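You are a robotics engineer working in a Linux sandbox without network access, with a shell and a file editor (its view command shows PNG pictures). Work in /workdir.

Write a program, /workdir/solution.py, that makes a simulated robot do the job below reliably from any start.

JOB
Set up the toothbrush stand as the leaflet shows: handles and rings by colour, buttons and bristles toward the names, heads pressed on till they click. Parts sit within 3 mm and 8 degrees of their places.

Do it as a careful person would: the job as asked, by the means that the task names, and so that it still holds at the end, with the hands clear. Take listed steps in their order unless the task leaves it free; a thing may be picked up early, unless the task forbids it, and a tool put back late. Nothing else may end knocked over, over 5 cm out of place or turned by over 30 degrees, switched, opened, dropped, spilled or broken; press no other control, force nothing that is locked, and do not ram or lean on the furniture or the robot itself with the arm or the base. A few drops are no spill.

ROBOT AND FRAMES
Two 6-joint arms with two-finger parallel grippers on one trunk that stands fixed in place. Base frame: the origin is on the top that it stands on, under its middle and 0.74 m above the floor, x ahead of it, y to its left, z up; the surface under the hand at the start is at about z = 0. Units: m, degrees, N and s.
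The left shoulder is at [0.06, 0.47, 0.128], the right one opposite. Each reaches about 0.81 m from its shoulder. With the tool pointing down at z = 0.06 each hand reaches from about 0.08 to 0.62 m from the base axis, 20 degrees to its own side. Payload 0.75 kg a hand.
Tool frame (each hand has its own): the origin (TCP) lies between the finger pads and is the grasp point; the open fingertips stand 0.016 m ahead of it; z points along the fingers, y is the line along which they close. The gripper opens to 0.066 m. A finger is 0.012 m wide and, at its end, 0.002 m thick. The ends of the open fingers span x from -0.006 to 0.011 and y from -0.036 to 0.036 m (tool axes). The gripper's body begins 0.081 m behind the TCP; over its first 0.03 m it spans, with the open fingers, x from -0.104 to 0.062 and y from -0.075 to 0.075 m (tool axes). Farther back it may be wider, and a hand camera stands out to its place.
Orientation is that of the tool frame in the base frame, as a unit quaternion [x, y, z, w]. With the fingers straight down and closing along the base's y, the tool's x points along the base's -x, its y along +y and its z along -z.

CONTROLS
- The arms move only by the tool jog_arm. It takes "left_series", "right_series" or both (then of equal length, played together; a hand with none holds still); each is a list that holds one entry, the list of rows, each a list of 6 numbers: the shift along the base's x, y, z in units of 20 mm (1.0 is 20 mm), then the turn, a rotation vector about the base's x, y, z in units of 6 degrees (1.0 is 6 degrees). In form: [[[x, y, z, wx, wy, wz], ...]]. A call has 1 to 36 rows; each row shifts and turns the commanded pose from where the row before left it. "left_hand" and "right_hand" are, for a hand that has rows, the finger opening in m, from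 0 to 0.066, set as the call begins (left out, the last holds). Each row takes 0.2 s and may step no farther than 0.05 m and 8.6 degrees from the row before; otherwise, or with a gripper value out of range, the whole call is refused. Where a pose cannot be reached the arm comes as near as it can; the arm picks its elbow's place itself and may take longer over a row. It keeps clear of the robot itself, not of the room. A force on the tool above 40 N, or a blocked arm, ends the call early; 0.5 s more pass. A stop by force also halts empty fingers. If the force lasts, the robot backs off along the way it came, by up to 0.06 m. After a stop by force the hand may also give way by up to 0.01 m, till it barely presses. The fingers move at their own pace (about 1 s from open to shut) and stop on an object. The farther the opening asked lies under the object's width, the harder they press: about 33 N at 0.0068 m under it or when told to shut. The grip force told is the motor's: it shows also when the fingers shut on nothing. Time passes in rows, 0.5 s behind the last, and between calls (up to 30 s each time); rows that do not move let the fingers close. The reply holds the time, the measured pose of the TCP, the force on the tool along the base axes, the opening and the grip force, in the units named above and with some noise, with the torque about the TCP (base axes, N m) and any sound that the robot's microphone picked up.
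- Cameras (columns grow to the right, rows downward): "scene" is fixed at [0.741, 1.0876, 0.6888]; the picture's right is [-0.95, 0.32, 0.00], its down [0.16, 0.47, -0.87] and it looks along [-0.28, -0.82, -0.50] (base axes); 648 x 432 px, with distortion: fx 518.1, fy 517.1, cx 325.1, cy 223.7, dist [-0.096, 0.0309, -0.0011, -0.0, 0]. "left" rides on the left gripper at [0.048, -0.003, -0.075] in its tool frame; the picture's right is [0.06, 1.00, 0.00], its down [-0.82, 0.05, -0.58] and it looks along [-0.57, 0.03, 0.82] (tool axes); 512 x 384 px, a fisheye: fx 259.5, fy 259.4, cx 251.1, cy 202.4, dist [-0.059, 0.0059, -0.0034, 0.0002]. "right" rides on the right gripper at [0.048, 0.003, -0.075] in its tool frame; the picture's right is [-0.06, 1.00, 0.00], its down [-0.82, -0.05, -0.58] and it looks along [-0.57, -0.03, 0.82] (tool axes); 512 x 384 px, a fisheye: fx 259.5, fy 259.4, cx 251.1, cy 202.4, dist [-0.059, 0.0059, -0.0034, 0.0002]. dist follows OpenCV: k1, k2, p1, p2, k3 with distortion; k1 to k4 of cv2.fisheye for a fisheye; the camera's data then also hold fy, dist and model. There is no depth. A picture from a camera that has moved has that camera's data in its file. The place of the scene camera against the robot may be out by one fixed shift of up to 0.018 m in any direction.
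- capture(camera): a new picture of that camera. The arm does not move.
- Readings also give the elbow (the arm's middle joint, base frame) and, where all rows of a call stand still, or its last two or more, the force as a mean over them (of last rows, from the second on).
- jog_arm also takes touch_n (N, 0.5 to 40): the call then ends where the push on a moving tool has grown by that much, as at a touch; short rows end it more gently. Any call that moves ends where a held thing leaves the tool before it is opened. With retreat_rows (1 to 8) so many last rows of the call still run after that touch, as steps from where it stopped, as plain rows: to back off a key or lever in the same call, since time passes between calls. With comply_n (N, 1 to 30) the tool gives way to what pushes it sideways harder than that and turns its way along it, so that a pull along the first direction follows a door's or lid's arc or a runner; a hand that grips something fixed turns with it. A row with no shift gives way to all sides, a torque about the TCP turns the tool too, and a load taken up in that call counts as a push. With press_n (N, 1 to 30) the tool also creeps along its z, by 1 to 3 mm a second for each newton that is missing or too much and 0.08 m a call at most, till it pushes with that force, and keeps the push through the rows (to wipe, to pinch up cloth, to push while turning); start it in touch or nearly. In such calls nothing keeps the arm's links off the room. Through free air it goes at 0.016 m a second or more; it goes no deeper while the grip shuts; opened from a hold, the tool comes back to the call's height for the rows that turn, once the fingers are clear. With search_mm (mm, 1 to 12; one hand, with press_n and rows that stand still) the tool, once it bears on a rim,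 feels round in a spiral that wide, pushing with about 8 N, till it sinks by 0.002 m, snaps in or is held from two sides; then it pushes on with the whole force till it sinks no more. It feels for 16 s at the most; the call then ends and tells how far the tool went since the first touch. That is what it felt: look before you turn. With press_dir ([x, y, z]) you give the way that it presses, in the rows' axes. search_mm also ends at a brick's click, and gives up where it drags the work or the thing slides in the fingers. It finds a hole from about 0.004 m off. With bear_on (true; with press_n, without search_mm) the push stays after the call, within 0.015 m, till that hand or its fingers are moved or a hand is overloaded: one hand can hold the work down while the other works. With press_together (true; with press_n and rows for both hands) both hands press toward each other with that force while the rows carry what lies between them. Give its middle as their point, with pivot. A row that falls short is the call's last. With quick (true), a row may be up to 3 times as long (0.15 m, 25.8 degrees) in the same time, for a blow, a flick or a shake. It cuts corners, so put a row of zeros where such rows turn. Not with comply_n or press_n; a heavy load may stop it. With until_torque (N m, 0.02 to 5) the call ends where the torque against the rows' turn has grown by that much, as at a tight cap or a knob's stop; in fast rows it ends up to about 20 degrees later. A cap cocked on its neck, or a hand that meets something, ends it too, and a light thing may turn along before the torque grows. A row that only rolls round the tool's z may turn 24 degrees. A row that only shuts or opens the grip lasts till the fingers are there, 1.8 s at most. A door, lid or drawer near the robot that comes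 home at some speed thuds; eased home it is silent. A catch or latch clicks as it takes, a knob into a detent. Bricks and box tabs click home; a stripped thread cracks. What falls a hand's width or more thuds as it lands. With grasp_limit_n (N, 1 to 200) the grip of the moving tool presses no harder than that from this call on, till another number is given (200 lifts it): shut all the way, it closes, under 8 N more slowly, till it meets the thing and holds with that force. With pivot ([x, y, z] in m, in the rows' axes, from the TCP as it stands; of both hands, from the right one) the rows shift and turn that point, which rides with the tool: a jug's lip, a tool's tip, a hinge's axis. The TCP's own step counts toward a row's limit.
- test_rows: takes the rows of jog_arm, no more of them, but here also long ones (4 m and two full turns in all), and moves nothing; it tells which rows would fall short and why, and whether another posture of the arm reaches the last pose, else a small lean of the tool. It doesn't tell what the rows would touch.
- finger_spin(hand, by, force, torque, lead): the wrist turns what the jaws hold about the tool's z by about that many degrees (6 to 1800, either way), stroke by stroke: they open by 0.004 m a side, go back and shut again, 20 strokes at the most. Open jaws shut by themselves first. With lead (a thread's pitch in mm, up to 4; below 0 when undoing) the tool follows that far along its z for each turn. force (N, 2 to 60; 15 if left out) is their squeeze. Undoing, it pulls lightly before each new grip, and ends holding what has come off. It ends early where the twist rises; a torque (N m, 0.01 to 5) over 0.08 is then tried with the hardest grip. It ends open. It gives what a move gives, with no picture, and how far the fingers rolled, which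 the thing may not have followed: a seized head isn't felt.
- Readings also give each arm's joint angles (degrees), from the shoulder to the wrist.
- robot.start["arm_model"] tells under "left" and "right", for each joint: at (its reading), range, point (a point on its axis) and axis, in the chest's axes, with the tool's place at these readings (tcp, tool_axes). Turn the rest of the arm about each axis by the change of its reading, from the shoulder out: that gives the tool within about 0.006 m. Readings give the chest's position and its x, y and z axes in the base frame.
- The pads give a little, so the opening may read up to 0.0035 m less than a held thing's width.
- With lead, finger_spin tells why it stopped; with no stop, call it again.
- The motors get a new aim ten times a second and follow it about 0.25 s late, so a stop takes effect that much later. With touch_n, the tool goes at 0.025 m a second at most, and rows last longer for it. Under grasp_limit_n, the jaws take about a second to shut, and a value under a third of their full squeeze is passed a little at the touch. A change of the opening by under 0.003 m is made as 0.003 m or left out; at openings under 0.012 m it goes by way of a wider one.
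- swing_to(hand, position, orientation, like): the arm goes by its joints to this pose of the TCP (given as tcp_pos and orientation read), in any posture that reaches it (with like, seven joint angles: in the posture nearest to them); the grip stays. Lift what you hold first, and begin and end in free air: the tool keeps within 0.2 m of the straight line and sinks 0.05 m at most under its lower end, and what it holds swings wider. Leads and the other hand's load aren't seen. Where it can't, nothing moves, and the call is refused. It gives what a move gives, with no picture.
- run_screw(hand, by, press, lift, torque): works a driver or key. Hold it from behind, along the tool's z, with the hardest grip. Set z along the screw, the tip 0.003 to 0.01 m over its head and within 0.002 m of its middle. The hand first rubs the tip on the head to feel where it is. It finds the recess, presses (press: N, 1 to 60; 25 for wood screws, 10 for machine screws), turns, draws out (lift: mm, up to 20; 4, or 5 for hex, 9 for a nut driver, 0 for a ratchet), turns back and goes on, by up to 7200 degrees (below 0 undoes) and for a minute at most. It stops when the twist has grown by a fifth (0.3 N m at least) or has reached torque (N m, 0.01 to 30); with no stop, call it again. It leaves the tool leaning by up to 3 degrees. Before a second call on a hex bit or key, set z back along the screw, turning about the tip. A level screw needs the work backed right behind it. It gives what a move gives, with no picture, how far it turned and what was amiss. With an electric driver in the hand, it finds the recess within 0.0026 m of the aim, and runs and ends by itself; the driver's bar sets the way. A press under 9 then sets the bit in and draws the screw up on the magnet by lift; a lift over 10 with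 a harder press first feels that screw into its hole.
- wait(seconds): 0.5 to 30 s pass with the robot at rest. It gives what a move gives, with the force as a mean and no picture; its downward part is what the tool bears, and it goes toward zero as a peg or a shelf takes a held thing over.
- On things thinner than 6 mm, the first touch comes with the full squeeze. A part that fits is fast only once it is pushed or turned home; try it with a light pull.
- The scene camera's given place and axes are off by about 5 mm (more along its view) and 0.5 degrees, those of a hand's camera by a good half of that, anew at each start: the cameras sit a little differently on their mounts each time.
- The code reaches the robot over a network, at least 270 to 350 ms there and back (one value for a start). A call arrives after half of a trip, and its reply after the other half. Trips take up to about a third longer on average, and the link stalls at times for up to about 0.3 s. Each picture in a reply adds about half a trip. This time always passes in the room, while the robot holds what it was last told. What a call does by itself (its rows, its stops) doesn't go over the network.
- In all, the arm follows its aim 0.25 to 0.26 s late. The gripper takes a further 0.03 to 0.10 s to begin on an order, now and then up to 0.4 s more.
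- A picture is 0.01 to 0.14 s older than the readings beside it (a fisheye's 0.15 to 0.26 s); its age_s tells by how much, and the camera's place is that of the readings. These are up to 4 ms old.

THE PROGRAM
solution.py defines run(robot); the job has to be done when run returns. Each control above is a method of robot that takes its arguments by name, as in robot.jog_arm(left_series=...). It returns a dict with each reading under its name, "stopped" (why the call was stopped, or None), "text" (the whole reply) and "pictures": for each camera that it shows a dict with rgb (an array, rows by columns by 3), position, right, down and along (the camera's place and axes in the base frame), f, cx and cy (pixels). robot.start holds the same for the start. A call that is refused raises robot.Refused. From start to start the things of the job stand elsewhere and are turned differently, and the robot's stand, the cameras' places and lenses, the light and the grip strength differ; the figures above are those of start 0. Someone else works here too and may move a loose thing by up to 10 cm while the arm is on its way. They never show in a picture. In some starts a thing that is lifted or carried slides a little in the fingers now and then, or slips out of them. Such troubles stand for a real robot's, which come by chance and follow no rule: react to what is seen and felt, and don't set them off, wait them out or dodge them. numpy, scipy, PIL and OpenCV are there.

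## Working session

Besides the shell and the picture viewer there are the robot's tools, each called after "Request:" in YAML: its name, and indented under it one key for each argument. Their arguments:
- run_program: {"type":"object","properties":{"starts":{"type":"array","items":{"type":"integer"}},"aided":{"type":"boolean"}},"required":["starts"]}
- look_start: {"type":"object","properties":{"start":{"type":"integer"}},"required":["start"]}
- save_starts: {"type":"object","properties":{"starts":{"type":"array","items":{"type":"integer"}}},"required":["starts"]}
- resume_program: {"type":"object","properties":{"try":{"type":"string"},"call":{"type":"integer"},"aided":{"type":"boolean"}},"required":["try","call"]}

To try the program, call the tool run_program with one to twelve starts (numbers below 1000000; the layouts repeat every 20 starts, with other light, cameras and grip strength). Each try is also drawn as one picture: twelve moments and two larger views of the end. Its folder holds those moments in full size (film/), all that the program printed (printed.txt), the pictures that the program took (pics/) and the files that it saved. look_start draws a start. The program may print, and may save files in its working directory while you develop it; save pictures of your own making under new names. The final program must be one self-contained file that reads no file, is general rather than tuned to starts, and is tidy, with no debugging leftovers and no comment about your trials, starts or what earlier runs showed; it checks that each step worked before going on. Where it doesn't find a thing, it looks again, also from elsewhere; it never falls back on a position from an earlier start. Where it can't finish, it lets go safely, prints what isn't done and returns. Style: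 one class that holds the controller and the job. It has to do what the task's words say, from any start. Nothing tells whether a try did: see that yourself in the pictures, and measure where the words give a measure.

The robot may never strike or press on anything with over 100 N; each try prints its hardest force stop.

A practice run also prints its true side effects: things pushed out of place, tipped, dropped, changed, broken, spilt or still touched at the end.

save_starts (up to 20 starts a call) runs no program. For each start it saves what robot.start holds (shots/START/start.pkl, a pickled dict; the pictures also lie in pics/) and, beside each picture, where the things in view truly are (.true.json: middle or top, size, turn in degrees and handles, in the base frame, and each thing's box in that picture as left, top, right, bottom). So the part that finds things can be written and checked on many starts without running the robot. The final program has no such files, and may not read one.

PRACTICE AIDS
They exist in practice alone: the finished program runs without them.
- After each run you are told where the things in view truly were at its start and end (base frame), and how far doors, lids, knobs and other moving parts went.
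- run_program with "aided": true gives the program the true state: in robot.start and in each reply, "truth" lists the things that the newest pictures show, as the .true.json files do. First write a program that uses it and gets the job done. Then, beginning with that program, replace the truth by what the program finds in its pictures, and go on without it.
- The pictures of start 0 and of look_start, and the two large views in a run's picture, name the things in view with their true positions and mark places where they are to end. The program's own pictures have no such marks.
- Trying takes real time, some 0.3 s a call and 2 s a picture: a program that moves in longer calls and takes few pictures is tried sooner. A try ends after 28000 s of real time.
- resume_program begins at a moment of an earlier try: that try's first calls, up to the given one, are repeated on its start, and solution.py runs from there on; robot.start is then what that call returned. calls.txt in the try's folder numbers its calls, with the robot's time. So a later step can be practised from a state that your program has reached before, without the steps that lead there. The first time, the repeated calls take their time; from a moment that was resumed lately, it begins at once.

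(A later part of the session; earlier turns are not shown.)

```bash
cd /workdir && cat src/57_tracking.py src/60_planning.py
```

```text
    # ------------------------------------------------------------ keeping track of things

    def measure(self, view, thing):
        """Observes a thing; if the view does not fit, tries whether it has slid a little."""
        verdict = self.observe(view, thing)
        if verdict in (FITTED, HIDDEN) or thing.kind == 'leaflet':
            return verdict
        kept = self.covariance.copy()
        slide = SLIDE_IN_HAND if thing.hand else SLIDE_IN_SEAT if thing.base and thing.kind != 'ring' else SLIDE_ON_TABLE
        for scale in (1, 3):
            self.loosen(thing, scale * slide)
            if self.observe(view, thing, 0.72) == FITTED:
                return FITTED
        self.covariance = kept
        return verdict

    def track(self, view, *wanted):
        """Measures the wanted things and all else that a view shows close by; raises a setback if one is gone."""
        eye = view.T[:3, 3]
        far = [np.linalg.norm(self.where(thing)[:3, 3] - eye) / (0.3 if thing.kind in PROFILES else 0.6) for thing in self.things]
        rank = [(not thing.hand, thing.kind not in SLABS, thing not in wanted, d) for thing, d in zip(self.things, far)]
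        for i in sorted(range(len(rank)), key=rank.__getitem__):
            thing = self.things[i]
            thing.verdict = HIDDEN
            seated_ring = thing.kind == 'ring' and thing.base is thing.holder
            if thing.lost or (thing.base and thing.base.lost) or seated_ring or (far[i] > 1 and thing not in wanted):
                continue
            if thing.hand:
                self.loosen(thing, 0.1 * SLIDE_IN_HAND)
            urgent = thing in wanted or thing.hand or thing.kind in SLABS
            thing.verdict = self.measure(view, thing) if urgent else self.observe(view, thing)
            thing.fits += thing.verdict == FITTED
            if thing.verdict == FITTED or (thing.hand and thing.verdict != GONE):
                self.see_facing(view, thing)
            if thing.verdict == GONE:
                thing.missed += 3 if thing in wanted else 1
            elif thing.verdict != HIDDEN:
                thing.missed = 0
            if thing.missed > 2 and not thing.hand:
                thing.lost = view.veto = True
        if view.veto:
            self.views = [kept for kept in self.views if kept.veto]
            raise Setback('something is not where it was')

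    def see_facing(self, view, thing):
        if thing.kind in FACED and tilt_of(self.where(thing)) < 15 * DEG:
            (self.see_button if thing.kind == 'handle' else self.see_bristles)(view, thing)

    def check(self, hand, *wanted):
        self.track(self.capture(hand), *wanted)

    def features(self, thing):
        """Points of a thing that a view of it should show."""
        if thing.kind == 'stand':
            return carry(thing.T, np.c_[HOLE_X, np.zeros(5), np.full(5, 0.034)])
        return carry(thing.T, np.array([0.35, 0.7, 1.0])[:, None] * LENGTH[thing.kind] * UP)

    def facing_features(self, part):
        """Points and normals of the places where a part may show which way it faces."""
        if part.kind == 'head':
            return carry(part.T, [[0, 0, 0.092], [0, 0, 0.094]]), np.array([UP, UP])
        angles = np.zeros(1) if part.facing else np.arange(0, 360, 45) * DEG
        radial = np.c_[np.sin(angles), -np.cos(angles), 0 * angles]
        return carry(part.T, 0.017 * radial + BUTTON_Z * UP), unit(radial + 0.35 * UP) @ part.T[:3, :3].T

    def hands_for(self, point):
        return sorted(HANDS, key=lambda hand: abs(np.linalg.norm(point - SHOULDER[hand]) - 0.35))

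    def study(self, part):
        """Looks at a part from close by, till two views agree on where it is and which way it faces."""
        views, hands = [], self.hands_for(part.T[:3, 3])
        unsettled = part.kind == 'ring' and part.base is not part.holder
        for attempt in range(12):
            facing = part.kind in FACED and tilt_of(part.T) < 15 * DEG and part.facing < 2
            if part.fits > 1 and not facing and not unsettled:
                return
            points, normals = self.facing_features(part) if facing and attempt % 4 < 3 else (self.features(part), None)
            view = self.look(hands[attempt // 4 % 2], points, (0.12, 0.2 + 0.01 * attempt), views=views, normals=normals,
                             skip=self.riders(part) * (normals is None))
            if view is None:
                continue
            views.append(view)
            self.track(view, part)
            if len(views) in (2, 5) and (unsettled or not part.fits):
                unsettled = False
                if not self.find(part, views):
                    raise Setback(f'the {part.name} is not where it seemed to be')
                part.fits = sum(self.observe(seen, part) == FITTED for seen in views)
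            if facing and part.kind == 'head' and not part.facing and len(views) > 1:
                self.face_head(views, part)
        if not part.fits:
            part.lost = True
            raise Setback(f'the {part.name} cannot be made out')

    def locate(self):
        """Looks for what is lost: round where it was last, then all over the table."""
        for attempt in range(10):
            lost = [thing for thing in self.things if thing.lost and thing not in self.given_up]
            if lost and self.views:
                self.find_all(lost, self.views)
                lost = [thing for thing in lost if thing.lost]
            self.ceiling = max([HEIGHTS[thing.kind] for thing in lost], default=0)
            if not lost:
                return
            last, points = lost[0].T[:3, 3], self.table_points(0.04)
            close = np.linalg.norm((points - last)[:, :2], axis=1) < 0.1 + 0.04 * attempt
            points = points[close] if attempt < 6 and last[2] > -0.5 and close.any() else self.table_points(0.07)
            for hand in self.hands_for(last)[:1 + (attempt > 1)]:
                view = self.look(hand, points, (0.22, 0.4) if attempt < 4 else (0.3, 0.55), views=self.views)
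                if view and not self.stand.lost:
                    self.observe(view, self.stand)
            if attempt == 2:
                self.capture('scene')
        self.given_up += lost
        self.ceiling = 0

    def survey(self):
        """Lifts the hands, looks the table over from above, and sets both arms by the stand."""
        for hand in HANDS:
            self.fingers(hand, OPEN)
            self.rise(hand, HEIGHTS['leaflet'] + 0.05)
        for hand in HANDS:
            self.park(hand)
            self.fit_fingers(self.capture(hand))
        self.views = []
        self.find_table([self.capture('scene')])
        for attempt in range(6):
            place, score = max((self.search(self.stand, [view]) for view in self.views), key=lambda found: found[1])
            points = self.table_points(0.06)
            points = points[(np.abs(points[:, 1]) < 0.5) & (points[:, 0] > -0.1)]
            if score > FOUND['stand']:
                points = np.vstack([points[np.abs(points[:, 0] - place[0, 3]) < 0.3],
                                    carry(place, np.linspace([-0.16, 0, 0.035], [0.16, 0, 0.035], 40))])
            for hand in HANDS:
                for _ in range(1 if attempt else 3):
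                    view = self.look(hand, points, (0.35, 0.6), views=[view for view in self.views if view.name == hand])
                    if view:
                        self.fit_fingers(view)
            agreed = [view.name for view in self.find_stand(self.views)]
            if all(hand in agreed for hand in HANDS):
                break
        if self.stand.lost:
            raise Setback('the stand cannot be found')
        self.find_table(self.views)
        self.locate()
        heads = [head for head in self.heads if head.base is self.board]
        if sum(carry(inverse(self.board.T), head.T[:3, 3])[0] for head in heads) < 0:
            self.spin(self.board, np.pi, 0)
        for head in heads:
            self.spin(head, yaw_of(self.board.T) - yaw_of(head.T), 10 * DEG)

    def calibrate(self, hand):
        """Looks at the stand from several sides, which tells what is wrong in the arm's readings."""
        views = []
        for _ in range(4):
            view = self.look(hand, self.features(self.stand), (0.16, 0.3), views=views)
            if view:
                views.append(view)
                self.fit_fingers(view)
                self.track(view, self.stand)

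    # ------------------------------------------------------------ choosing the hand, the grip and the way

    def goal(self, part):
        """The pose in which a part sits in its place; buttons and bristles face as the stand does."""
        T = part.holder.T @ pose(part.seat)
        return T @ upright((0, 0, 0), yaw_of(self.stand.T) - yaw_of(T))

    def offset(self, part):
        """Where a part is against its goal: aside, above, its lean and its turn."""
        T = inverse(self.goal(part)) @ self.where(part)
        return np.hypot(T[0, 3], T[1, 3]), T[2, 3], tilt_of(T), yaw_of(T) * (part.kind in FACED)

    def engaged(self, part):
        """Whether a part is in its hole or on its shaft."""
        aside, above, lean, _ = self.offset(part)
        return aside < 0.004 and above < ENTRY[part.kind] - 0.004 and lean < 12 * DEG

    def merit(self, hand, part, tools, lenience=0.0):
        """How well a hand can work on a part at these tool poses: up to 1.5, and -9 where it cannot."""
        flat = tools.reshape(-1, 4, 4)
        q, above = backward(hand, flat), backward(hand, shifted(flat, HOVER * UP))
        ease = np.minimum(self.ease(q), self.ease(above)) + max(lenience, 3 * DEG * (part.hand == hand))
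        skip = [part] + (self.riders(part.holder) if part.holder.kind == 'handle' else [])
        merit = np.full(len(flat), -9.0)
        reached = np.flatnonzero((ease > 0) & (np.abs(q - above).max(1) < 35 * DEG))
        for chosen in np.array_split(reached, len(reached) // 400 + 1) if len(reached) else ():
            room = self.clearance(hand, np.vstack([q[chosen], above[chosen]]), OPENING[part.kind], skip=skip, grasping=True)
            room = room.reshape(2, -1).min(0)
            merit[chosen] = np.where(room > 0.001, np.minimum(room / 0.015, 1) + np.minimum(ease[chosen] / (24 * DEG), 0.5), -9)
        return merit.reshape(tools.shape[:-2])

    def goal_merit(self, hand, part, G):
        """For each grasp: the merit of bringing the part to its goal with it, and that goal."""
        goals = self.goal(part) @ SPINS[:1 if part.kind in FACED else None]
        merit = self.merit(hand, part, goals[:, None] @ G)
        return merit.max(0), goals[merit.argmax(0)]

    def spots(self, part, hand, n):
        """Free places on the table where a hand may put a part down for a new grip."""
        points = self.table_points(0.015, 0.07)
        reach = [np.linalg.norm(points - SHOULDER[one], axis=1) for one in HANDS]
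        points = points[(reach[HANDS.index(hand)] < 0.72) & (np.min(reach, 0) > 0.22)]
        points = points[self.distances(hand, points, [part], 0) > 0.045]
        nearness = np.exp(-np.linalg.norm(points - self.goal(part)[:3, 3], axis=1) / 0.15)
        points = points[self.random.choice(len(points), n, p=nearness / nearness.sum())]
        return upright(points * [1, 1, 0], self.random.uniform(-np.pi, np.pi, n))

    def onward_merit(self, part, spots):
        """For each spot: the merit of the best way to bring the part from there to its goal."""
        G, _, against = grasps(part.kind, np.eye(4))
        best = np.full(len(spots), -9.0)
        for hand in HANDS:
            there = self.goal_merit(hand, part, G)[0]
            chosen = np.argsort(against - there + self.random.uniform(0, 0.4, len(G)))[:40]
            merit = np.minimum(self.merit(hand, part, spots[:, None] @ G[chosen]), there[chosen]) - against[chosen]
            best = np.maximum(best, merit.max(1))
        return best

    def starts(self, part):
        """The ways in which a part may be held, hand by hand."""
        if part.hand:
            return [Record(hand=part.hand, T=part.T, G=inverse(part.T)[None], width=[None], against=np.zeros(1), merit=np.ones(1))]
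        found = []
        for T in [part.T] + [part.T @ RING_FLIPPED] * int(part.kind == 'ring' and tilt_of(part.T) > 70 * DEG):
            G, width, against = grasps(part.kind, T)
            for hand in HANDS:
                merit = self.merit(hand, part, T @ G)
                ok = merit > 0
                if ok.any():
                    found.append(Record(hand=hand, T=T, G=G[ok], width=width[ok], against=against[ok], merit=merit[ok]))
        return found

    def plan(self, part, whim=0.0):
        """The best next move of a part: to its goal, or to a spot from which another grip gets it there.

        whim adds chance to the choice, so that what has failed is not simply done again.
        """
        plans = []

        def offer(start, i, worth, target, final):
            plans.append(Record(worth=worth, hand=start.hand, T=start.T, G=start.G[i], width=start.width[i], target=target, final=final))

        starts = self.starts(part)
        for start in starts if self.is_known(part) else ():
            merit, goals = self.goal_merit(start.hand, part, start.G)
            worth = np.minimum(merit, start.merit) - start.against + whim * self.random.random(len(merit))
            offer(start, worth.argmax(), worth.max(), goals[worth.argmax()], True)
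        for start in starts * 3:
            if any(plan.worth > (0 if part.hand else 0.3) for plan in plans if plan.final or start is starts[0]):
                break
            chosen = np.argsort(start.against - start.merit + self.random.uniform(0, 0.4 + whim, len(start.G)))[:30]
            spots = self.spots(part, start.hand, 9000 // (len(chosen) + 4))
            targets = spots[:, None] @ leaning(part.kind, start.G[chosen])
            worth = np.minimum(self.merit(start.hand, part, targets @ start.G[chosen]), start.merit[chosen]) - start.against[chosen]
            kept = np.argsort(-np.minimum(worth.max(1), 0.9) + self.random.uniform(0, 0.3, len(spots)))[:120]
            total = np.minimum(worth[kept].max(1), np.maximum(self.onward_merit(part, spots[kept]), -2))
            best = kept[total.argmax()]
            offer(start, chosen[worth[best].argmax()], total.max() - 0.4, targets[best, worth[best].argmax()], False)
        best = max(plans, key=lambda plan: plan.worth, default=None)
        if not best or best.worth < -3:
            raise Setback(f'no way to handle the {part.name}')
        return best
```

```bash
cd /workdir && cat src/70_handling.py src/80_job.py dev/trace.py dev/aid.py dev/tr.sh dev/calls.py
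```

```text
    # ------------------------------------------------------------ taking and putting

    def pick(self, part, plan):
        """Takes a part as planned, and lifts it unless it only needs turning or pushing where it sits."""
        hand, kind, arm = plan.hand, part.kind, self.arms[plan.hand]
        part.T = plan.T
        grip = (carry(plan.G, PAD) * UP).clip(0, LENGTH[kind])
        planned = shifted(part.T @ plan.G, -carry(part.T, grip))

        def tool_at(height):
            return shifted(planned, carry(part.T, grip) + height * UP)

        self.park(OTHER[hand])
        self.fingers(hand, OPENING[kind])
        high = backward(hand, tool_at(2 * HOVER))
        if self.ease(high) > 0 and self.clearance(hand, high, arm.opening)[0] > 0.012:
            self.go_to_posture(hand, high)
            self.check(hand, part)
        self.travel(hand, tool_at(HOVER))
        self.check(hand, part)
        if self.merit(hand, part, tool_at(0), 4 * DEG) < 0:
            raise Setback(f'no room to take the {part.name}')
        self.line(hand, tool_at(0.012))
        self.check(hand, part)
        self.line(hand, tool_at(0.002))
        self.settle(hand, tool_at(0), tolerance=0.0007, tries=4)
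        stays = plan.final and self.engaged(part) and abs(self.offset(part)[3]) < 30 * DEG
        self.fingers(hand, 0, SQUEEZE[kind])
        self.views = []
        if abs(arm.opening + 0.0015 - plan.width) > 0.004:
            part.fits = 0
            self.loosen(part, 2 * SLIDE_ON_TABLE)
            raise Setback(f'the grip on the {part.name} is amiss')
        held = inverse(self.tool(hand)) @ part.T
        held[1, 3] -= carry(held, grip)[1]
        if part.base:
            self.loosen(part.base, 0.4 * SLIDE_ON_TABLE)
        part.rest, arm.load = part.T, part
        self.reset(part, held, [0.001, 0.0003, 0.001, 1.2 * DEG, 1.2 * DEG, 1.2 * DEG], hand)
        if not stays:
            self.line(hand, shifted(self.tool(hand), HOVER * UP), touching=True)
        self.check(hand, part)

    def let_go(self, part, T, spread, base=None):
        """Eases off, opens and lifts the hand; the part is then looked for at T."""
        hand, arm = part.hand, self.arms[part.hand]
        self.line(hand, self.tool(hand), touching=True)
        arm.load, self.views = None, []
        self.relocate(part, T, spread, base)
        part.fits, part.facing = 0, min(part.facing, 2)
        self.fingers(hand, OPENING[part.kind])
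        self.line(hand, shifted(self.tool(hand), HOVER * UP), touching=True)
        self.check(hand)

    def set_down(self, part, target):
        """Puts the held part on the table."""
        hand = part.hand

        def tool_at(height):
            return shifted(target, height * UP) @ inverse(part.T)

        self.travel(hand, tool_at(HOVER))
        self.check(hand)
        self.line(hand, tool_at(0.012), part.T[:3, 3])
        self.check(hand)
        self.line(hand, tool_at(0.003), part.T[:3, 3])
        for _ in range(3):
            self.line(hand, tool_at(-0.0015), part.T[:3, 3], step=0.002, touching=True)
            if lowest(part.kind, self.where(part)) < 0:
                break
        T, falls = self.where(part), tilt_of(target) > DEG
        spread = 0.005 if falls else 0.0015
        self.let_go(part, upright(carry(T, 0.004 * UP) * [1, 1, 0], yaw_of(T)), [spread, spread, 0.0002, 0.002, 0.002, 2 * DEG])

    def fit_in(self, part, target):
        """Brings the held part into its seat and lets it go there."""
        hand, kind, holder = part.hand, part.kind, part.holder
        spin = upright((0, 0, 0), yaw_of(target) - yaw_of(self.goal(part)))

        def tool_at(height, aside=np.zeros(3)):
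            return shifted(self.goal(part) @ spin @ pose(height * UP), aside) @ inverse(part.T)

        if self.engaged(part):
            self.line(hand, tool_at(self.offset(part)[1] + 0.001, self.aside(part)), part.T[:3, 3], touching=True)
            self.push_down(part, tool_at)
        else:
            self.aim_at_seat(part, backward(hand, tool_at(HOVER)))
            self.travel(hand, tool_at(HOVER))
            self.check(hand, holder)
            self.line(hand, tool_at(ENTRY[kind] + 0.008), part.T[:3, 3])
            self.feel_in(part, tool_at)
        if kind == 'head':
            self.press_on(part, tool_at)
        self.loosen(self.stand, 0.4 * SLIDE_ON_TABLE)
        if holder is not self.stand:
            self.loosen(holder, 0.3 * SLIDE_IN_SEAT)
        T = self.goal(part) @ upright((0, 0, 0), self.offset(part)[3])
        self.let_go(part, T, [0.0003, 0.0003, 0.001, 0.5 * DEG, 0.5 * DEG, 1.5 * DEG], holder)

    def aside(self, part):
        return (self.where(part) - self.goal(part))[:3, 3] * [1, 1, 0]

    def aim_at_seat(self, part, near):
        """Measures the hole or the shaft from postures close to the one in which the part will go there."""
        holder, views, fitted = part.holder, [], 0
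        points = carry(self.goal(part), [[x, y, 0.024] for x, y in ((0, 0), (0.02, 0), (-0.02, 0), (0, 0.02), (0, -0.02))])
        if holder is not self.stand:
            points = carry(holder.T, np.array([[0.07], [0.1], [0.13], [0.146]]) * UP)
        for attempt in range(6):
            view = self.look(part.hand, points, (0.13, 0.22 + 0.03 * attempt), near=near, views=views,
                             skip=self.riders(holder) * (holder is not self.stand))
            if view:
                views.append(view)
                self.track(view, holder)
                fitted += holder.verdict == FITTED
            if fitted > (holder is not self.stand):
                return
        if not fitted:
            holder.lost = True
            raise Setback(f'the {holder.name} cannot be made out')

    def feel_in(self, part, tool_at):
        """Lowers the part lightly at the likeliest place of its seat, again and again till it sinks in."""
        hand, entry, play = part.hand, ENTRY[part.kind], PLAY[part.kind]
        guesses = np.c_[self.random.normal(0, 1, (500, 2)) * self.random.choice([0.0007, 0.0018], (500, 1)), np.zeros(500)]
        catches = np.exp(-0.5 * np.square(guesses[:, None] - guesses).sum(-1) / (play ** 2 + 0.0004 ** 2))
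        belief, aside = np.ones(len(guesses)), np.zeros(3)
        for trial in range(24):
            if trial % 4 == 0:
                self.line(hand, tool_at(entry + 0.003, aside), part.T[:3, 3])
                self.check(hand, part.holder)
                if not self.is_known(part):
                    raise Setback(f'the {part.name} has moved in the fingers')
            self.settle(hand, tool_at(entry + 0.003, aside), part.T[:3, 3], 0.0003 + 0.3 * play, 4)
            self.line(hand, tool_at(entry - 0.005, aside), part.T[:3, 3], step=0.002, touching=True)
            tried = self.aside(part)
            if self.offset(part)[1] < entry - 0.002 and self.push_down(part, tool_at) < 0.5 * entry:
                return
            belief *= 1 - 0.85 * np.exp(-0.5 * np.square(guesses - tried).sum(1) / play ** 2)
            aside = guesses[(catches @ belief).argmax()]
            self.line(hand, shifted(self.tool(hand), (entry + 0.004 - self.offset(part)[1]) * UP), part.T[:3, 3], touching=True)
        raise Setback(f'the {part.name} does not go in')

    def push_down(self, part, tool_at):
        """Lowers a part that has entered its seat as far as it slides; tells how high over the seat it stays."""
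        aside, above = self.aside(part), self.offset(part)[1]
        for _ in range(6):
            self.line(part.hand, tool_at(max(above - 0.007, -0.002), aside), part.T[:3, 3], step=0.002, touching=True)
            before, above = above, self.offset(part)[1]
            if above < 0.0003 or above > before - 0.0012:
                break
        return above

    def press_on(self, head, tool_at):
        """Presses a head on, harder and harder, till it clicks."""
        aside, heard = self.aside(head), len(self.sounds)
        for force in range(8, 37, 4):
            self.line(head.hand, tool_at(-0.002, aside), head.T[:3, 3], force=force, touching=True)
            if any('snap' in sound or 'click' in sound for sound in self.sounds[heard - 3:]):
                head.clicked = True
                return

    def recover(self):
        """After a setback: notes what has dropped, opens empty hands and lifts them off the work."""
        for hand, arm in self.arms.items():
            part = arm.load
            if self.has_dropped(hand):
                self.relocate(part, pose(self.where(part)[:3, 3] * [1, 1, 0]), np.zeros(6), None)
                part.lost, arm.load, self.views = True, None, []
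            if not arm.load and self.reading[hand + '_finger_force'] > 3:
                self.fingers(hand, arm.opening + 0.02)
            if self.clearance(hand, self.true_joints(hand), arm.opening, self.load_of(hand))[0] < 0.01 and not (
                    arm.load and self.engaged(part)):
                self.rise(hand, self.tool(hand)[2, 3] + 0.03)

    # ------------------------------------------------------------ the job

    @staticmethod
    def is_known(part):
        return part.fits > 0 and part.missed < 3 and (part.facing > 1 or part.kind not in FACED)

    def in_place(self, part):
        if part.lost or part.hand:
            return False
        aside, above, lean, turned = self.offset(part)
        return (aside < 0.0025 and abs(above) < 0.0025 and lean < 5 * DEG and abs(turned) < 4.5 * DEG
                and (part.facing > 1 or part.kind not in FACED) and (part.clicked or part.kind != 'head'))

    def bring(self, part):
        """Works on a part till it is seen in its place; False if that does not come about."""
        setbacks, troubled = 0, False
        for _ in range(16):
            try:
                if troubled:
                    self.recover()
                troubled = False
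                self.locate()
                if part.lost or part.holder.lost:
                    return False
                if not part.hand:
                    if not (part.kind == 'ring' and part.base is part.holder):
                        self.study(part)
                    if self.in_place(part):
                        return True
                    self.pick(part, self.plan(part, 0.15 * setbacks))
                plan = self.plan(part, 0.15 * setbacks)
                (self.fit_in if plan.final else self.set_down)(part, plan.target)
            except Setback as setback:
                self.note(f'{part.name}: {setback}')
                setbacks, troubled = setbacks + 1, True
        return False

    def note(self, text):
        print(text)

    def do_job(self):
        self.survey()
        for hand in HANDS:
            self.calibrate(hand)
        worker = SHOULDER[self.hands_for(self.stand.T[:3, 3])[0]]
        handles = sorted(self.handles, key=lambda handle: -np.linalg.norm(self.goal(handle)[:3, 3] - worker))
        rings = [self.rings[self.handles.index(handle)] for handle in handles]
        for head, handle in zip(self.heads, handles):
            head.holder, head.seat = handle, HEAD_SEAT * UP
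        for part in handles + rings + self.heads + [self.cup]:
            if not self.bring(part):
                print('Not done:', part.name)
        for hand in HANDS:
            self.park(hand)


# ---- dev: tracing of the whole job
import functools, traceback, os, copy
def _truth_for(job, thing):
    L = [t for t in job.robot.last_truth if kind_of(t) == thing.kind and (thing.kind not in ('handle', 'ring') or t['name'].startswith(thing.hue))]
    c = carry(job.where(thing), [0, 0, LENGTH.get(thing.kind, 0) / 2])
    return min(L, key=lambda t: np.linalg.norm(np.array(t['centre']) - c), default=None), c
def _err(job, thing):
    t, c = _truth_for(job, thing); T = job.where(thing)
    if not t: return ''
    if thing.kind == 'head': c = carry(T, [0, -.0025, .04])
    if thing.kind in SLABS: c = carry(T, [0, 0, SLABS[thing.kind][2] / 2])
    if thing.kind == 'handle': c = carry(T, [0, 0, .074])
    if thing.kind == 'leaflet': c = c + .133 * UP
    s = 'e%s' % ((c - t['centre']) * 1e3).round().astype(int).tolist()
    if thing.kind in FACED + ('stand',): s += 'y%.0f' % (wrap(yaw_of(T) - t['yaw'] * DEG) / DEG)
    if t['tilt'] > 1 or tilt_of(T) > 2 * DEG: s += 't%.0f/%d' % (tilt_of(T) / DEG, t['tilt'])
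    return s.replace(' ', '')
def _short(job, t): return (t.hue[0] if t.kind in ('handle', 'ring') else '') + t.kind[:4] + (str(job.heads.index(t)) if t.kind == 'head' else '') + '*' * bool(t.hand)
def _arg(job, a):
    if isinstance(a, str): return a
    if isinstance(a, Record) and hasattr(a, 'kind'): return _short(job, a)
    return ''
def _wrap(name, after=None):
    inner = getattr(ToothbrushJob, name)
    def f(job, *a, **k):
        if not after: LOG('%d [%ds] %s' % (len(job.robot.log), time.time() - _T0, name), *[_arg(job, x) for x in a])
        r = inner(job, *a, **k)
        if after: after(job, r, *a, **k)
        return r
    setattr(ToothbrushJob, name, f)
_T0 = time.time(); _N = [0]
for _n in ('survey', 'calibrate', 'bring', 'study', 'pick', 'let_go', 'set_down', 'fit_in', 'feel_in', 'press_on', 'recover', 'push_down'): _wrap(_n)
def _plan(job, p, part, *a):
    LOG('   plan', _short(job, part), p.hand, 'final' if p.final else 'relay %s' % p.target[:2, 3].round(3), 'pitch', round(np.arccos(np.clip(-p.G[2, 2], -1, 1)) / DEG * (-1 if p.G[2, 0] > 0 else 1)), 'w', p.width, 'worth %.2f' % p.worth)
_wrap('plan', _plan)
_wrap('find', lambda job, r, t, views: LOG('   find', _short(job, t), r, len(views), 'score %.2f' % job._score, t.T[:3, 3].round(3), _err(job, t) if r else ''))
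_wrap('search', lambda job, r, *a: setattr(job, '_score', r[1]))
def _facing(job, r, view, t, miss, spread): job._faces.append('%s:%+.0f~%.1f%s' % (_short(job, t), miss / DEG, spread / DEG, '' if r else '!'))
_wrap('take_facing', _facing)
_wrap('face_head', lambda job, r, views, h: LOG('   face_head %.2f' % r, _err(job, h)))
def _snap(job, camera):
    _N[0] += 1; os.makedirs('states', exist_ok=True)
    arms = {h: Record(**{k: v for k, v in vars(a).items() if k != 'view'}) for h, a in job.arms.items()}
    S = {k: v for k, v in vars(job).items() if k not in ('robot', 'views', 'arms', 'reading')}; S['arms'] = arms; S['reading'] = {k: v for k, v in job.reading.items() if k != 'pictures'}
    pic = dict(job.robot.picture); pic['rgb'] = cv2.imencode('.png', np.asarray(pic['rgb']))[1]
    pickle.dump(dict(state=S, cam=camera, picture=pic, truth=job.robot.last_truth, call=len(job.robot.log)), open('states/%03d.pkl' % _N[0], 'wb'))
_wrap('capture', lambda job, v, camera: _snap(job, camera))
_track = ToothbrushJob.track
def _tracked(job, view, *wanted):
    job._faces = []
    for t in job.things: t.report = ()
    try: _track(job, view, *wanted)
    finally:
        out = []
        for t in job.things:
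            if t.verdict != HIDDEN or t in wanted or t.hand:
                main = t in wanted or t.hand or t.kind == 'stand' or t.verdict == GONE
                rep = ','.join('%.2f' % x if i < 3 else '%d' % x for i, x in enumerate(t.report))
                out.append('%s:%s' % (_short(job, t), t.verdict[0].upper()) + ('(%s)%s' % (rep, _err(job, t)) if main else ''))
        LOG('   #%d %s' % (_N[0], view.name[0]), *out, *job._faces)
ToothbrushJob.track = _tracked
def _line(job, r, hand, T, point=PAD, step=0, force=0, touching=False, **k):
    part = job.arms[hand].load
    if touching and part and job.offset(part)[0] < .01:
        o = job.offset(part); LOG('      %d touch F%d aside %s above %.1f lean %.1f yaw %.1f miss %s' % (len(job.robot.log), force, (job.aside(part)[:2] * 1e3).round(1), o[1] * 1e3, o[2] / DEG, o[3] / DEG, (job.miss(hand, T, point) * 1e3).round(1)), job.reading[hand + '_ft_force'], job.reading[hand + '_gripper_width'])
_wrap('line', _line)
_wrap('fingers', lambda job, r, hand, w, *a: w == 0 and LOG('   shut', job.arms[hand].opening, job.reading[hand + '_finger_force']))
_wrap('in_place', lambda job, r, part: LOG('   in_place', _short(job, part), r, (np.array(job.offset(part)) * [1e3, 1e3, 57.3, 57.3]).round(1), part.facing, _err(job, part)))
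ToothbrushJob.note = lambda job, text: LOG('SETBACK', len(job.robot.log), text)
def run(robot):
    robot = Tap(robot); job = ToothbrushJob(robot); job._faces = []
    try: job.do_job()
    except Exception:
        LOG(traceback.format_exc()); print(traceback.format_exc()[-300:])
    LOG('END', len(robot.log), _N[0], '%ds' % (time.time() - _T0))
    pickle.dump(robot.log, open('log.pkl', 'wb'))


# ================= development only =================
import pickle, sys, time
np.set_printoptions(precision=4, suppress=True, linewidth=170)
class Tap:
    def __init__(s, robot):
        s.r = robot; s.start = robot.start; s.Refused = robot.Refused; s.log = []; s.truth = {}; s.note(robot.start); s.tag = ''
        if len(s.start.get('pictures') or {}) < 3:
            s.start = dict(robot.wait(seconds=.5)); s.start['pictures'] = {}; s.start['truth'] = []
            for c in ('scene', 'left', 'right'):
                r = robot.capture(camera=c); s.start['pictures'][c] = r['pictures'][c]
                s.start['truth'] += [t for t in r.get('truth', []) if not any(o['name'] == t['name'] and o['centre'] == t['centre'] for o in s.start['truth'])]
    def note(s, r):
        s.last_truth = r.get('truth', [])
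    def __getattr__(s, name):
        def f(**kw):
            r = getattr(s.r, name)(**kw); s.log.append((name, kw, {k: v for k, v in r.items() if k != 'pictures'}, s.tag))
            if 'truth' in r: s.note(r)
            if name == 'capture': s.picture = r['pictures'][kw['camera']]
            if name == 'jog_arm':
                extra = [l for l in r['text'].split('\n') if not l.startswith(('clock', 'left_', 'right_', 'chest', 'left joints allow', 'right joints allow', 'stops so far'))]
                if extra: LOG('   TEXT', len(s.log), extra)
            return r
        return f
_logf = open('trace.txt', 'w')
def LOG(*a):
    print(*a, file=_logf, flush=True)
KIND = {'stand': 'stand', 'handle block': 'block', 'peg board': 'board', 'leaflet': 'leaflet', 'brush handle': 'handle', 'marker ring': 'ring', 'brush head': 'head', 'rinse cup': 'cup'}
def kind_of(t):
    return next((v for k, v in KIND.items() if t['name'].endswith(k)), None)
def from_truth(job, truth):
    for t in truth:
        k = kind_of(t)
        if not k: continue
        c = np.array(t['centre']); c[2] = t['foot_top_z'][0]; T = upright(c, t['yaw'] * DEG)
        if k == 'head': T = T @ pose([0, 0.0025, 0])
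        job.reset(job.new_thing(k, t['name'].split()[0] if k in ('handle', 'ring') else None), T, [.0005, .0005, .0001, .001, .001, .006])
    kinds = [t.kind for t in job.things]
    if 'block' not in kinds:
        H = [t for t in job.things if t.kind == 'handle']; P = np.array([t.T[:3, 3] for t in H]); d = np.linalg.svd(P - P.mean(0))[2][0]
        job.reset(job.new_thing('block'), upright(P.mean(0) * [1, 1, 0], np.arctan2(d[1], d[0]) + np.pi / 2), [.002] * 6)
    if 'board' not in kinds:
        H = [t for t in job.things if t.kind == 'head']; P = np.array([t.T[:3, 3] for t in H])
        job.reset(job.new_thing('board'), upright(P.mean(0) * [1, 1, 0], yaw_of(H[0].T)) @ pose([-0.028, 0, 0]), [.002] * 6)
def tr(job, name, near=None):
    L = [t for t in job.robot.last_truth if name in t['name']]
    if near is not None: L = sorted(L, key=lambda t: np.linalg.norm(np.array(t['centre']) - near))[:1]
    return [(t['centre'], t['yaw'], t['tilt'], t['foot_top_z']) for t in L]
MM = np.array([1e3, 1e3, 1e3, 57.3, 57.3, 57.3])
#!/bin/bash
# tr.sh run from-pattern count : compact trace
grep -A$3 -m1 -- "$2" /workdir/runs/$1/trace.txt | sed -E 's/ (bloc|boar|leaf|[tbpy]hand|[tbpy]ring|head[0-9]|cup):[FT]( |$)/ /g; s/ (bloc|boar|leaf|[tbpy]hand|[tbpy]ring|head[0-9]|cup):[FT]( |$)/ /g; s/ (bloc|boar|leaf|[tbpy]hand|[tbpy]ring|head[0-9]|cup):[FT]( |$)/ /g; s/ stan:F\([^)]*\)[^ ]*/ S/; s/\[[0-9]+s\] //; s/ miss \[.*\] \[/ F[/; s/^ +//' | cut -c1-${4:-170}
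import pickle,sys,numpy as np
L=pickle.load(open(f'/workdir/runs/{sys.argv[1]}/log.pkl','rb'))
for i in range(int(sys.argv[2])-1,int(sys.argv[3])):
    n,kw,r,_=L[i]
    if n!='jog_arm': print(i+1,n,kw.get('camera','')); continue
    h='left' if 'left_series' in kw else 'right'; rows=np.array(kw[h+'_series'][0])
    extra=[l[:230] for l in r['text'].split('\n') if not l.startswith(('clock','left_','right_','chest','left joints allow','right joints allow','stops so far'))]
    print(i+1,h[0],len(rows),r[h+'_tcp_pos'],np.array(r[h+'_joint angles'])[[0,1,3,4,5,6]].round().astype(int),r[h+'_ft_force'],r[h+'_gripper_width'],*extra)
```

```bash
cd /workdir && ls runs/018_start30 && grep -nE "bring|SETBACK|plan|in_place|END" runs/018_start30/trace.txt | cut -c1-150 | awk '{$1=$1};1' | head -120
```

```text
calls.txt
film
film.png
log.pkl
pics
printed.txt
solution.py
states
trace.txt
11: find bring True 7 score 0.86 [0.239 0.172 0. ] e[-2,2,0]
27: find bring True 7 score 0.86 [0.239 0.173 0. ] e[-2,3,0]
38: #13 l stan:F(0.56,1.00,0.95,304,4)e[-1,1,0]y-0 bloc:T bring:F yring:F
44:42 [120s] bring thand
50: in_place thand False [161.6 -4.3 0.3 -4.1] 2 e[-1,2,0]y-1
51: plan thand right final pitch 0 w 0.028 worth 1.42
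58: plan thand* right final pitch 1 w None worth 1.00
74: in_place thand True [ 0.5 -0.3 0.4 0. ] 2 e[-1,1,0]y-2
75:85 [181s] bring bhand
79: in_place bhand False [265.9 -3.9 0.2 18.7] 2 e[-1,2,0]y-2
80: plan bhand right final pitch 15 w 0.028 worth 1.22
87: plan bhand* right final pitch 15 w None worth 1.00
105: in_place bhand True [ 0.3 -0.9 0.1 -0.2] 2 e[0,2,-1]y2
106:128 [235s] bring phand
117: in_place phand False [259.5 -3.8 0.2 4.8] 1 e[0,2,1]y-0
118: plan phand right relay [0.305 0.085] pitch 30 w 0.028 worth 1.02
125: plan phand* right relay [ 0.485 -0.395] pitch 30 w None worth 0.60
133: in_place phand False [413.2 -10.5 0.1 -37.9] 3 e[-2,2,0]y-0
134: plan phand right final pitch 30 w 0.028 worth 1.12
141: plan phand* right final pitch 29 w None worth 1.00
161: in_place phand True [ 0.4 -0.2 0.2 -0.5] 3 e[0,2,0]y1
162:225 [399s] bring yhand
164: in_place yhand False [323.8 -4.2 0.1 24.2] 2 e[-1,1,0]y-3
165: plan yhand right final pitch 30 w 0.028 worth 1.10
172: plan yhand* right final pitch 29 w None worth 1.00
174: #72 r stan:F(0.27,1.00,1.00,62,0)e[0,1,0]y-0 bhand:F phand:F yhand*:F(0.84,0.89,0.91,161,0)e[0,3,0]y-4t16/16 bring:F
175: #73 r stan:H(0.00,0.00)e[0,1,0]y-0 phand:F yhand*:F(0.75,0.77,0.94,159,0)e[0,2,0]y-3 bring:F yring:F
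177: #74 r stan:H(0.00,0.00)e[0,1,0]y-0 phand:F yhand*:F(0.64,0.90,0.91,138,0)e[0,2,0]y-4 bring:F yring:F
185: #75 r boar:F phand:F yhand:F bring:F yring:F
188: in_place yhand True [ 0.4 0.4 0.1 -0.3] 2 e[0,1,1]y-4
189:263 [474s] bring tring
194: in_place tring False [ 433.6 -117.1 0.3 -0. ] 0 e[1,1,0]
195: plan tring left final pitch 40 w 0.018 worth 1.32
202: plan tring* left final pitch 41 w None worth 1.00
215: in_place tring True [ 0. 0. 0. -0.] 0 e[0,1,0]
216:296 [539s] bring bring
217:296 [539s] study bring
218: #88 l boar:T bring:F(1.00,1.00,0.80,78,9)e[0,1,0]
219: #89 l bring:F(0.83,1.00,0.83,76,7)e[0,1,0]
220: find bring True 2 score 0.96 [0.24 0.171 0. ] e[-1,1,0]
221: in_place bring False [ 257.9 -128. 0.5 0. ] 0 e[0,1,0]
222: plan bring left final pitch 20 w 0.018 worth 1.35
223:302 [563s] pick bring
224: #90 l stan:F(0.29,1.00,1.00,95,9)e[0,1,0]y-0 leaf:T bring:F(1.00,1.00,0.90,64,3)e[0,1,0]
225: #91 l stan:F(0.19,1.00,0.98,64,2)e[0,1,0]y-0 leaf:T bloc:T bring:F(1.00,1.00,0.87,81,2)e[0,0,0]
226: #92 l leaf:T bloc:T bring:F(0.94,1.00,0.83,91,3)e[0,0,-1]
228: #93 l leaf:T bring*:F(0.00,0.00,0.89,74,0)e[0,-1,0]
229: plan bring* left final pitch 20 w None worth 1.00
230:314 [584s] fit_in bring*
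231: #94 l stan:F(0.31,0.99,0.98,80,3)e[0,1,0]y-0 leaf:T bloc:F thand:F bhand:F(0.73,0.72,0.92,119,9)e[0,1,0]y2 phand:F yhand:F bring*:F(0.53,1.00,0
232: #95 l bloc:T bhand:F(0.43,0.94,0.85,77,2)e[0,1,0]y2 phand:F bring*:F(0.58,0.99,0.94,78,0)e[0,1,0]t16/17
233: #96 l leaf:T bloc:T thand:F bhand:F(0.73,0.73,0.93,125,4)e[0,1,0]y2 phand:F bring*:F(0.59,0.96,0.93,77,0)e[0,0,1]
234:322 [606s] feel_in bring*
235: #97 l bloc:T thand:F bhand:F(0.55,0.82,0.91,107,3)e[0,1,0]y2 phand:F bring*:F(0.00,0.00,0.84,69,3)e[0,0,0]
237:328 [615s] push_down bring*
239:329 [617s] let_go bring* bhand
242: in_place bring True [0. 0. 0. 0.] 0 e[0,-1,0]
243:333 [622s] bring pring
248: in_place pring False [ 340. -115.9 0.6 0. ] 0 e[0,2,0]
249: plan pring left final pitch 20 w 0.018 worth 1.42
256: plan pring* left final pitch 20 w None worth 1.00
270: in_place pring True [ 0. 0. 0. -0.] 0 e[0,0,0]
271:368 [697s] bring yring
277: in_place yring False [ 145.9 -129.5 0.2 -0. ] 0 e[2,0,-1]
278: plan yring left final pitch 10 w 0.018 worth 1.47
285: plan yring* left final pitch 11 w None worth 1.00
298: in_place yring True [ 0. 0. 0. -0.] 0 e[0,-1,0]
299:402 [756s] bring head0
303: in_place head0 False [ 466. -127.7 0.8 16.3] 2 e[-1,2,0]y-1
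304: plan head0 left final pitch 60 w 0.011 worth 1.23
311: plan head0* left final pitch 58 w None worth 1.00
426:SETBACK 572 head: the head does not go in
428: plan head0* left final pitch 62 w None worth 1.14
538:SETBACK 713 head: the head does not go in
540: plan head0* left final pitch 64 w None worth 1.18
548:SETBACK 727 head: the teal handle cannot be made out
555:SETBACK 744 head: the left arm was stopped: stopped in row 18 (left hand): the held thing left the tool; the commanded pose is now the measured on
564: in_place head0 False [ 141.9 -326.5 77.3 3.6] 0 e[77,-394,-4]y19t87/90
565:SETBACK 753 head: no way to handle the head
568: in_place head0 False [ 141.9 -326.5 77.3 3.6] 0 e[77,-394,-4]y19t87/90
569:SETBACK 753 head: no way to handle the head
572: in_place head0 False [ 141.9 -326.5 77.3 3.6] 0 e[77,-394,-4]y19t87/90
573:SETBACK 753 head: no way to handle the head
576: in_place head0 False [ 141.9 -326.5 77.3 3.6] 0 e[77,-394,-4]y19t87/90
577:SETBACK 753 head: no way to handle the head
580: in_place head0 False [ 141.9 -326.5 77.3 3.6] 0 e[77,-394,-4]y19t87/90
581:SETBACK 753 head: no way to handle the head
584: in_place head0 False [ 141.9 -326.5 77.3 3.6] 0 e[77,-394,-4]y19t87/90
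585:SETBACK 753 head: no way to handle the head
588: in_place head0 False [ 141.9 -326.5 77.3 3.6] 0 e[77,-394,-4]y19t87/90
589:SETBACK 753 head: no way to handle the head
592: in_place head0 False [ 141.9 -326.5 77.3 3.6] 0 e[77,-394,-4]y19t87/90
593:SETBACK 753 head: no way to handle the head
596: in_place head0 False [ 141.9 -326.5 77.3 3.6] 0 e[77,-394,-4]y19t87/90
597:SETBACK 753 head: no way to handle the head
600: in_place head0 False [ 141.9 -326.5 77.3 3.6] 0 e[77,-394,-4]y19t87/90
601:SETBACK 753 head: no way to handle the head
604: in_place head0 False [ 141.9 -326.5 77.3 3.6] 0 e[77,-394,-4]y19t87/90
605:SETBACK 753 head: no way to handle the head
608: in_place head0 False [ 141.9 -326.5 77.3 3.6] 0 e[77,-394,-4]y19t87/90
609:SETBACK 753 head: no way to handle the head
610:753 [1688s] bring head1
614: in_place head1 False [ 431.3 -126.8 0.3 17.6] 2 e[-1,2,0]y0
615: plan head1 left final pitch 40 w 0.011 worth 1.16
622: plan head1* left final pitch 38 w None worth 1.00
672: in_place head1 True [ 0.1 -1.4 0.3 -1.2] 2 e[0,0,-1]y1
673:832 [1851s] bring head2
675: in_place head2 False [ 344.6 -126.9 0.3 19.6] 2 e[-1,1,1]y2
676: plan head2 left final pitch 30 w 0.011 worth 1.40
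683: plan head2* left final pitch 28 w None worth 1.00
707: in_place head2 True [ 0.1 -0.7 0.6 1. ] 3 e[-1,0,0]y-0
708:877 [1948s] bring head3
710: in_place head3 False [ 348.5 -127.1 0.2 16.4] 3 e[1,2,1]y0
711: plan head3 left final pitch 20 w 0.011 worth 1.45
718: plan head3* left final pitch 19 w None worth 1.00
824: in_place head3 True [ 0.3 -1.8 1.6 1.7] 3 e[0,0,-1]y1
825:1032 [2277s] bring cup
827: in_place cup False [371.8 -10.8 0.1 0. ] 0 e[-1,3,0]
828: plan cup left final pitch 15 w 0.052 worth 1.49
835: plan cup* left final pitch 17 w None worth 1.00
```

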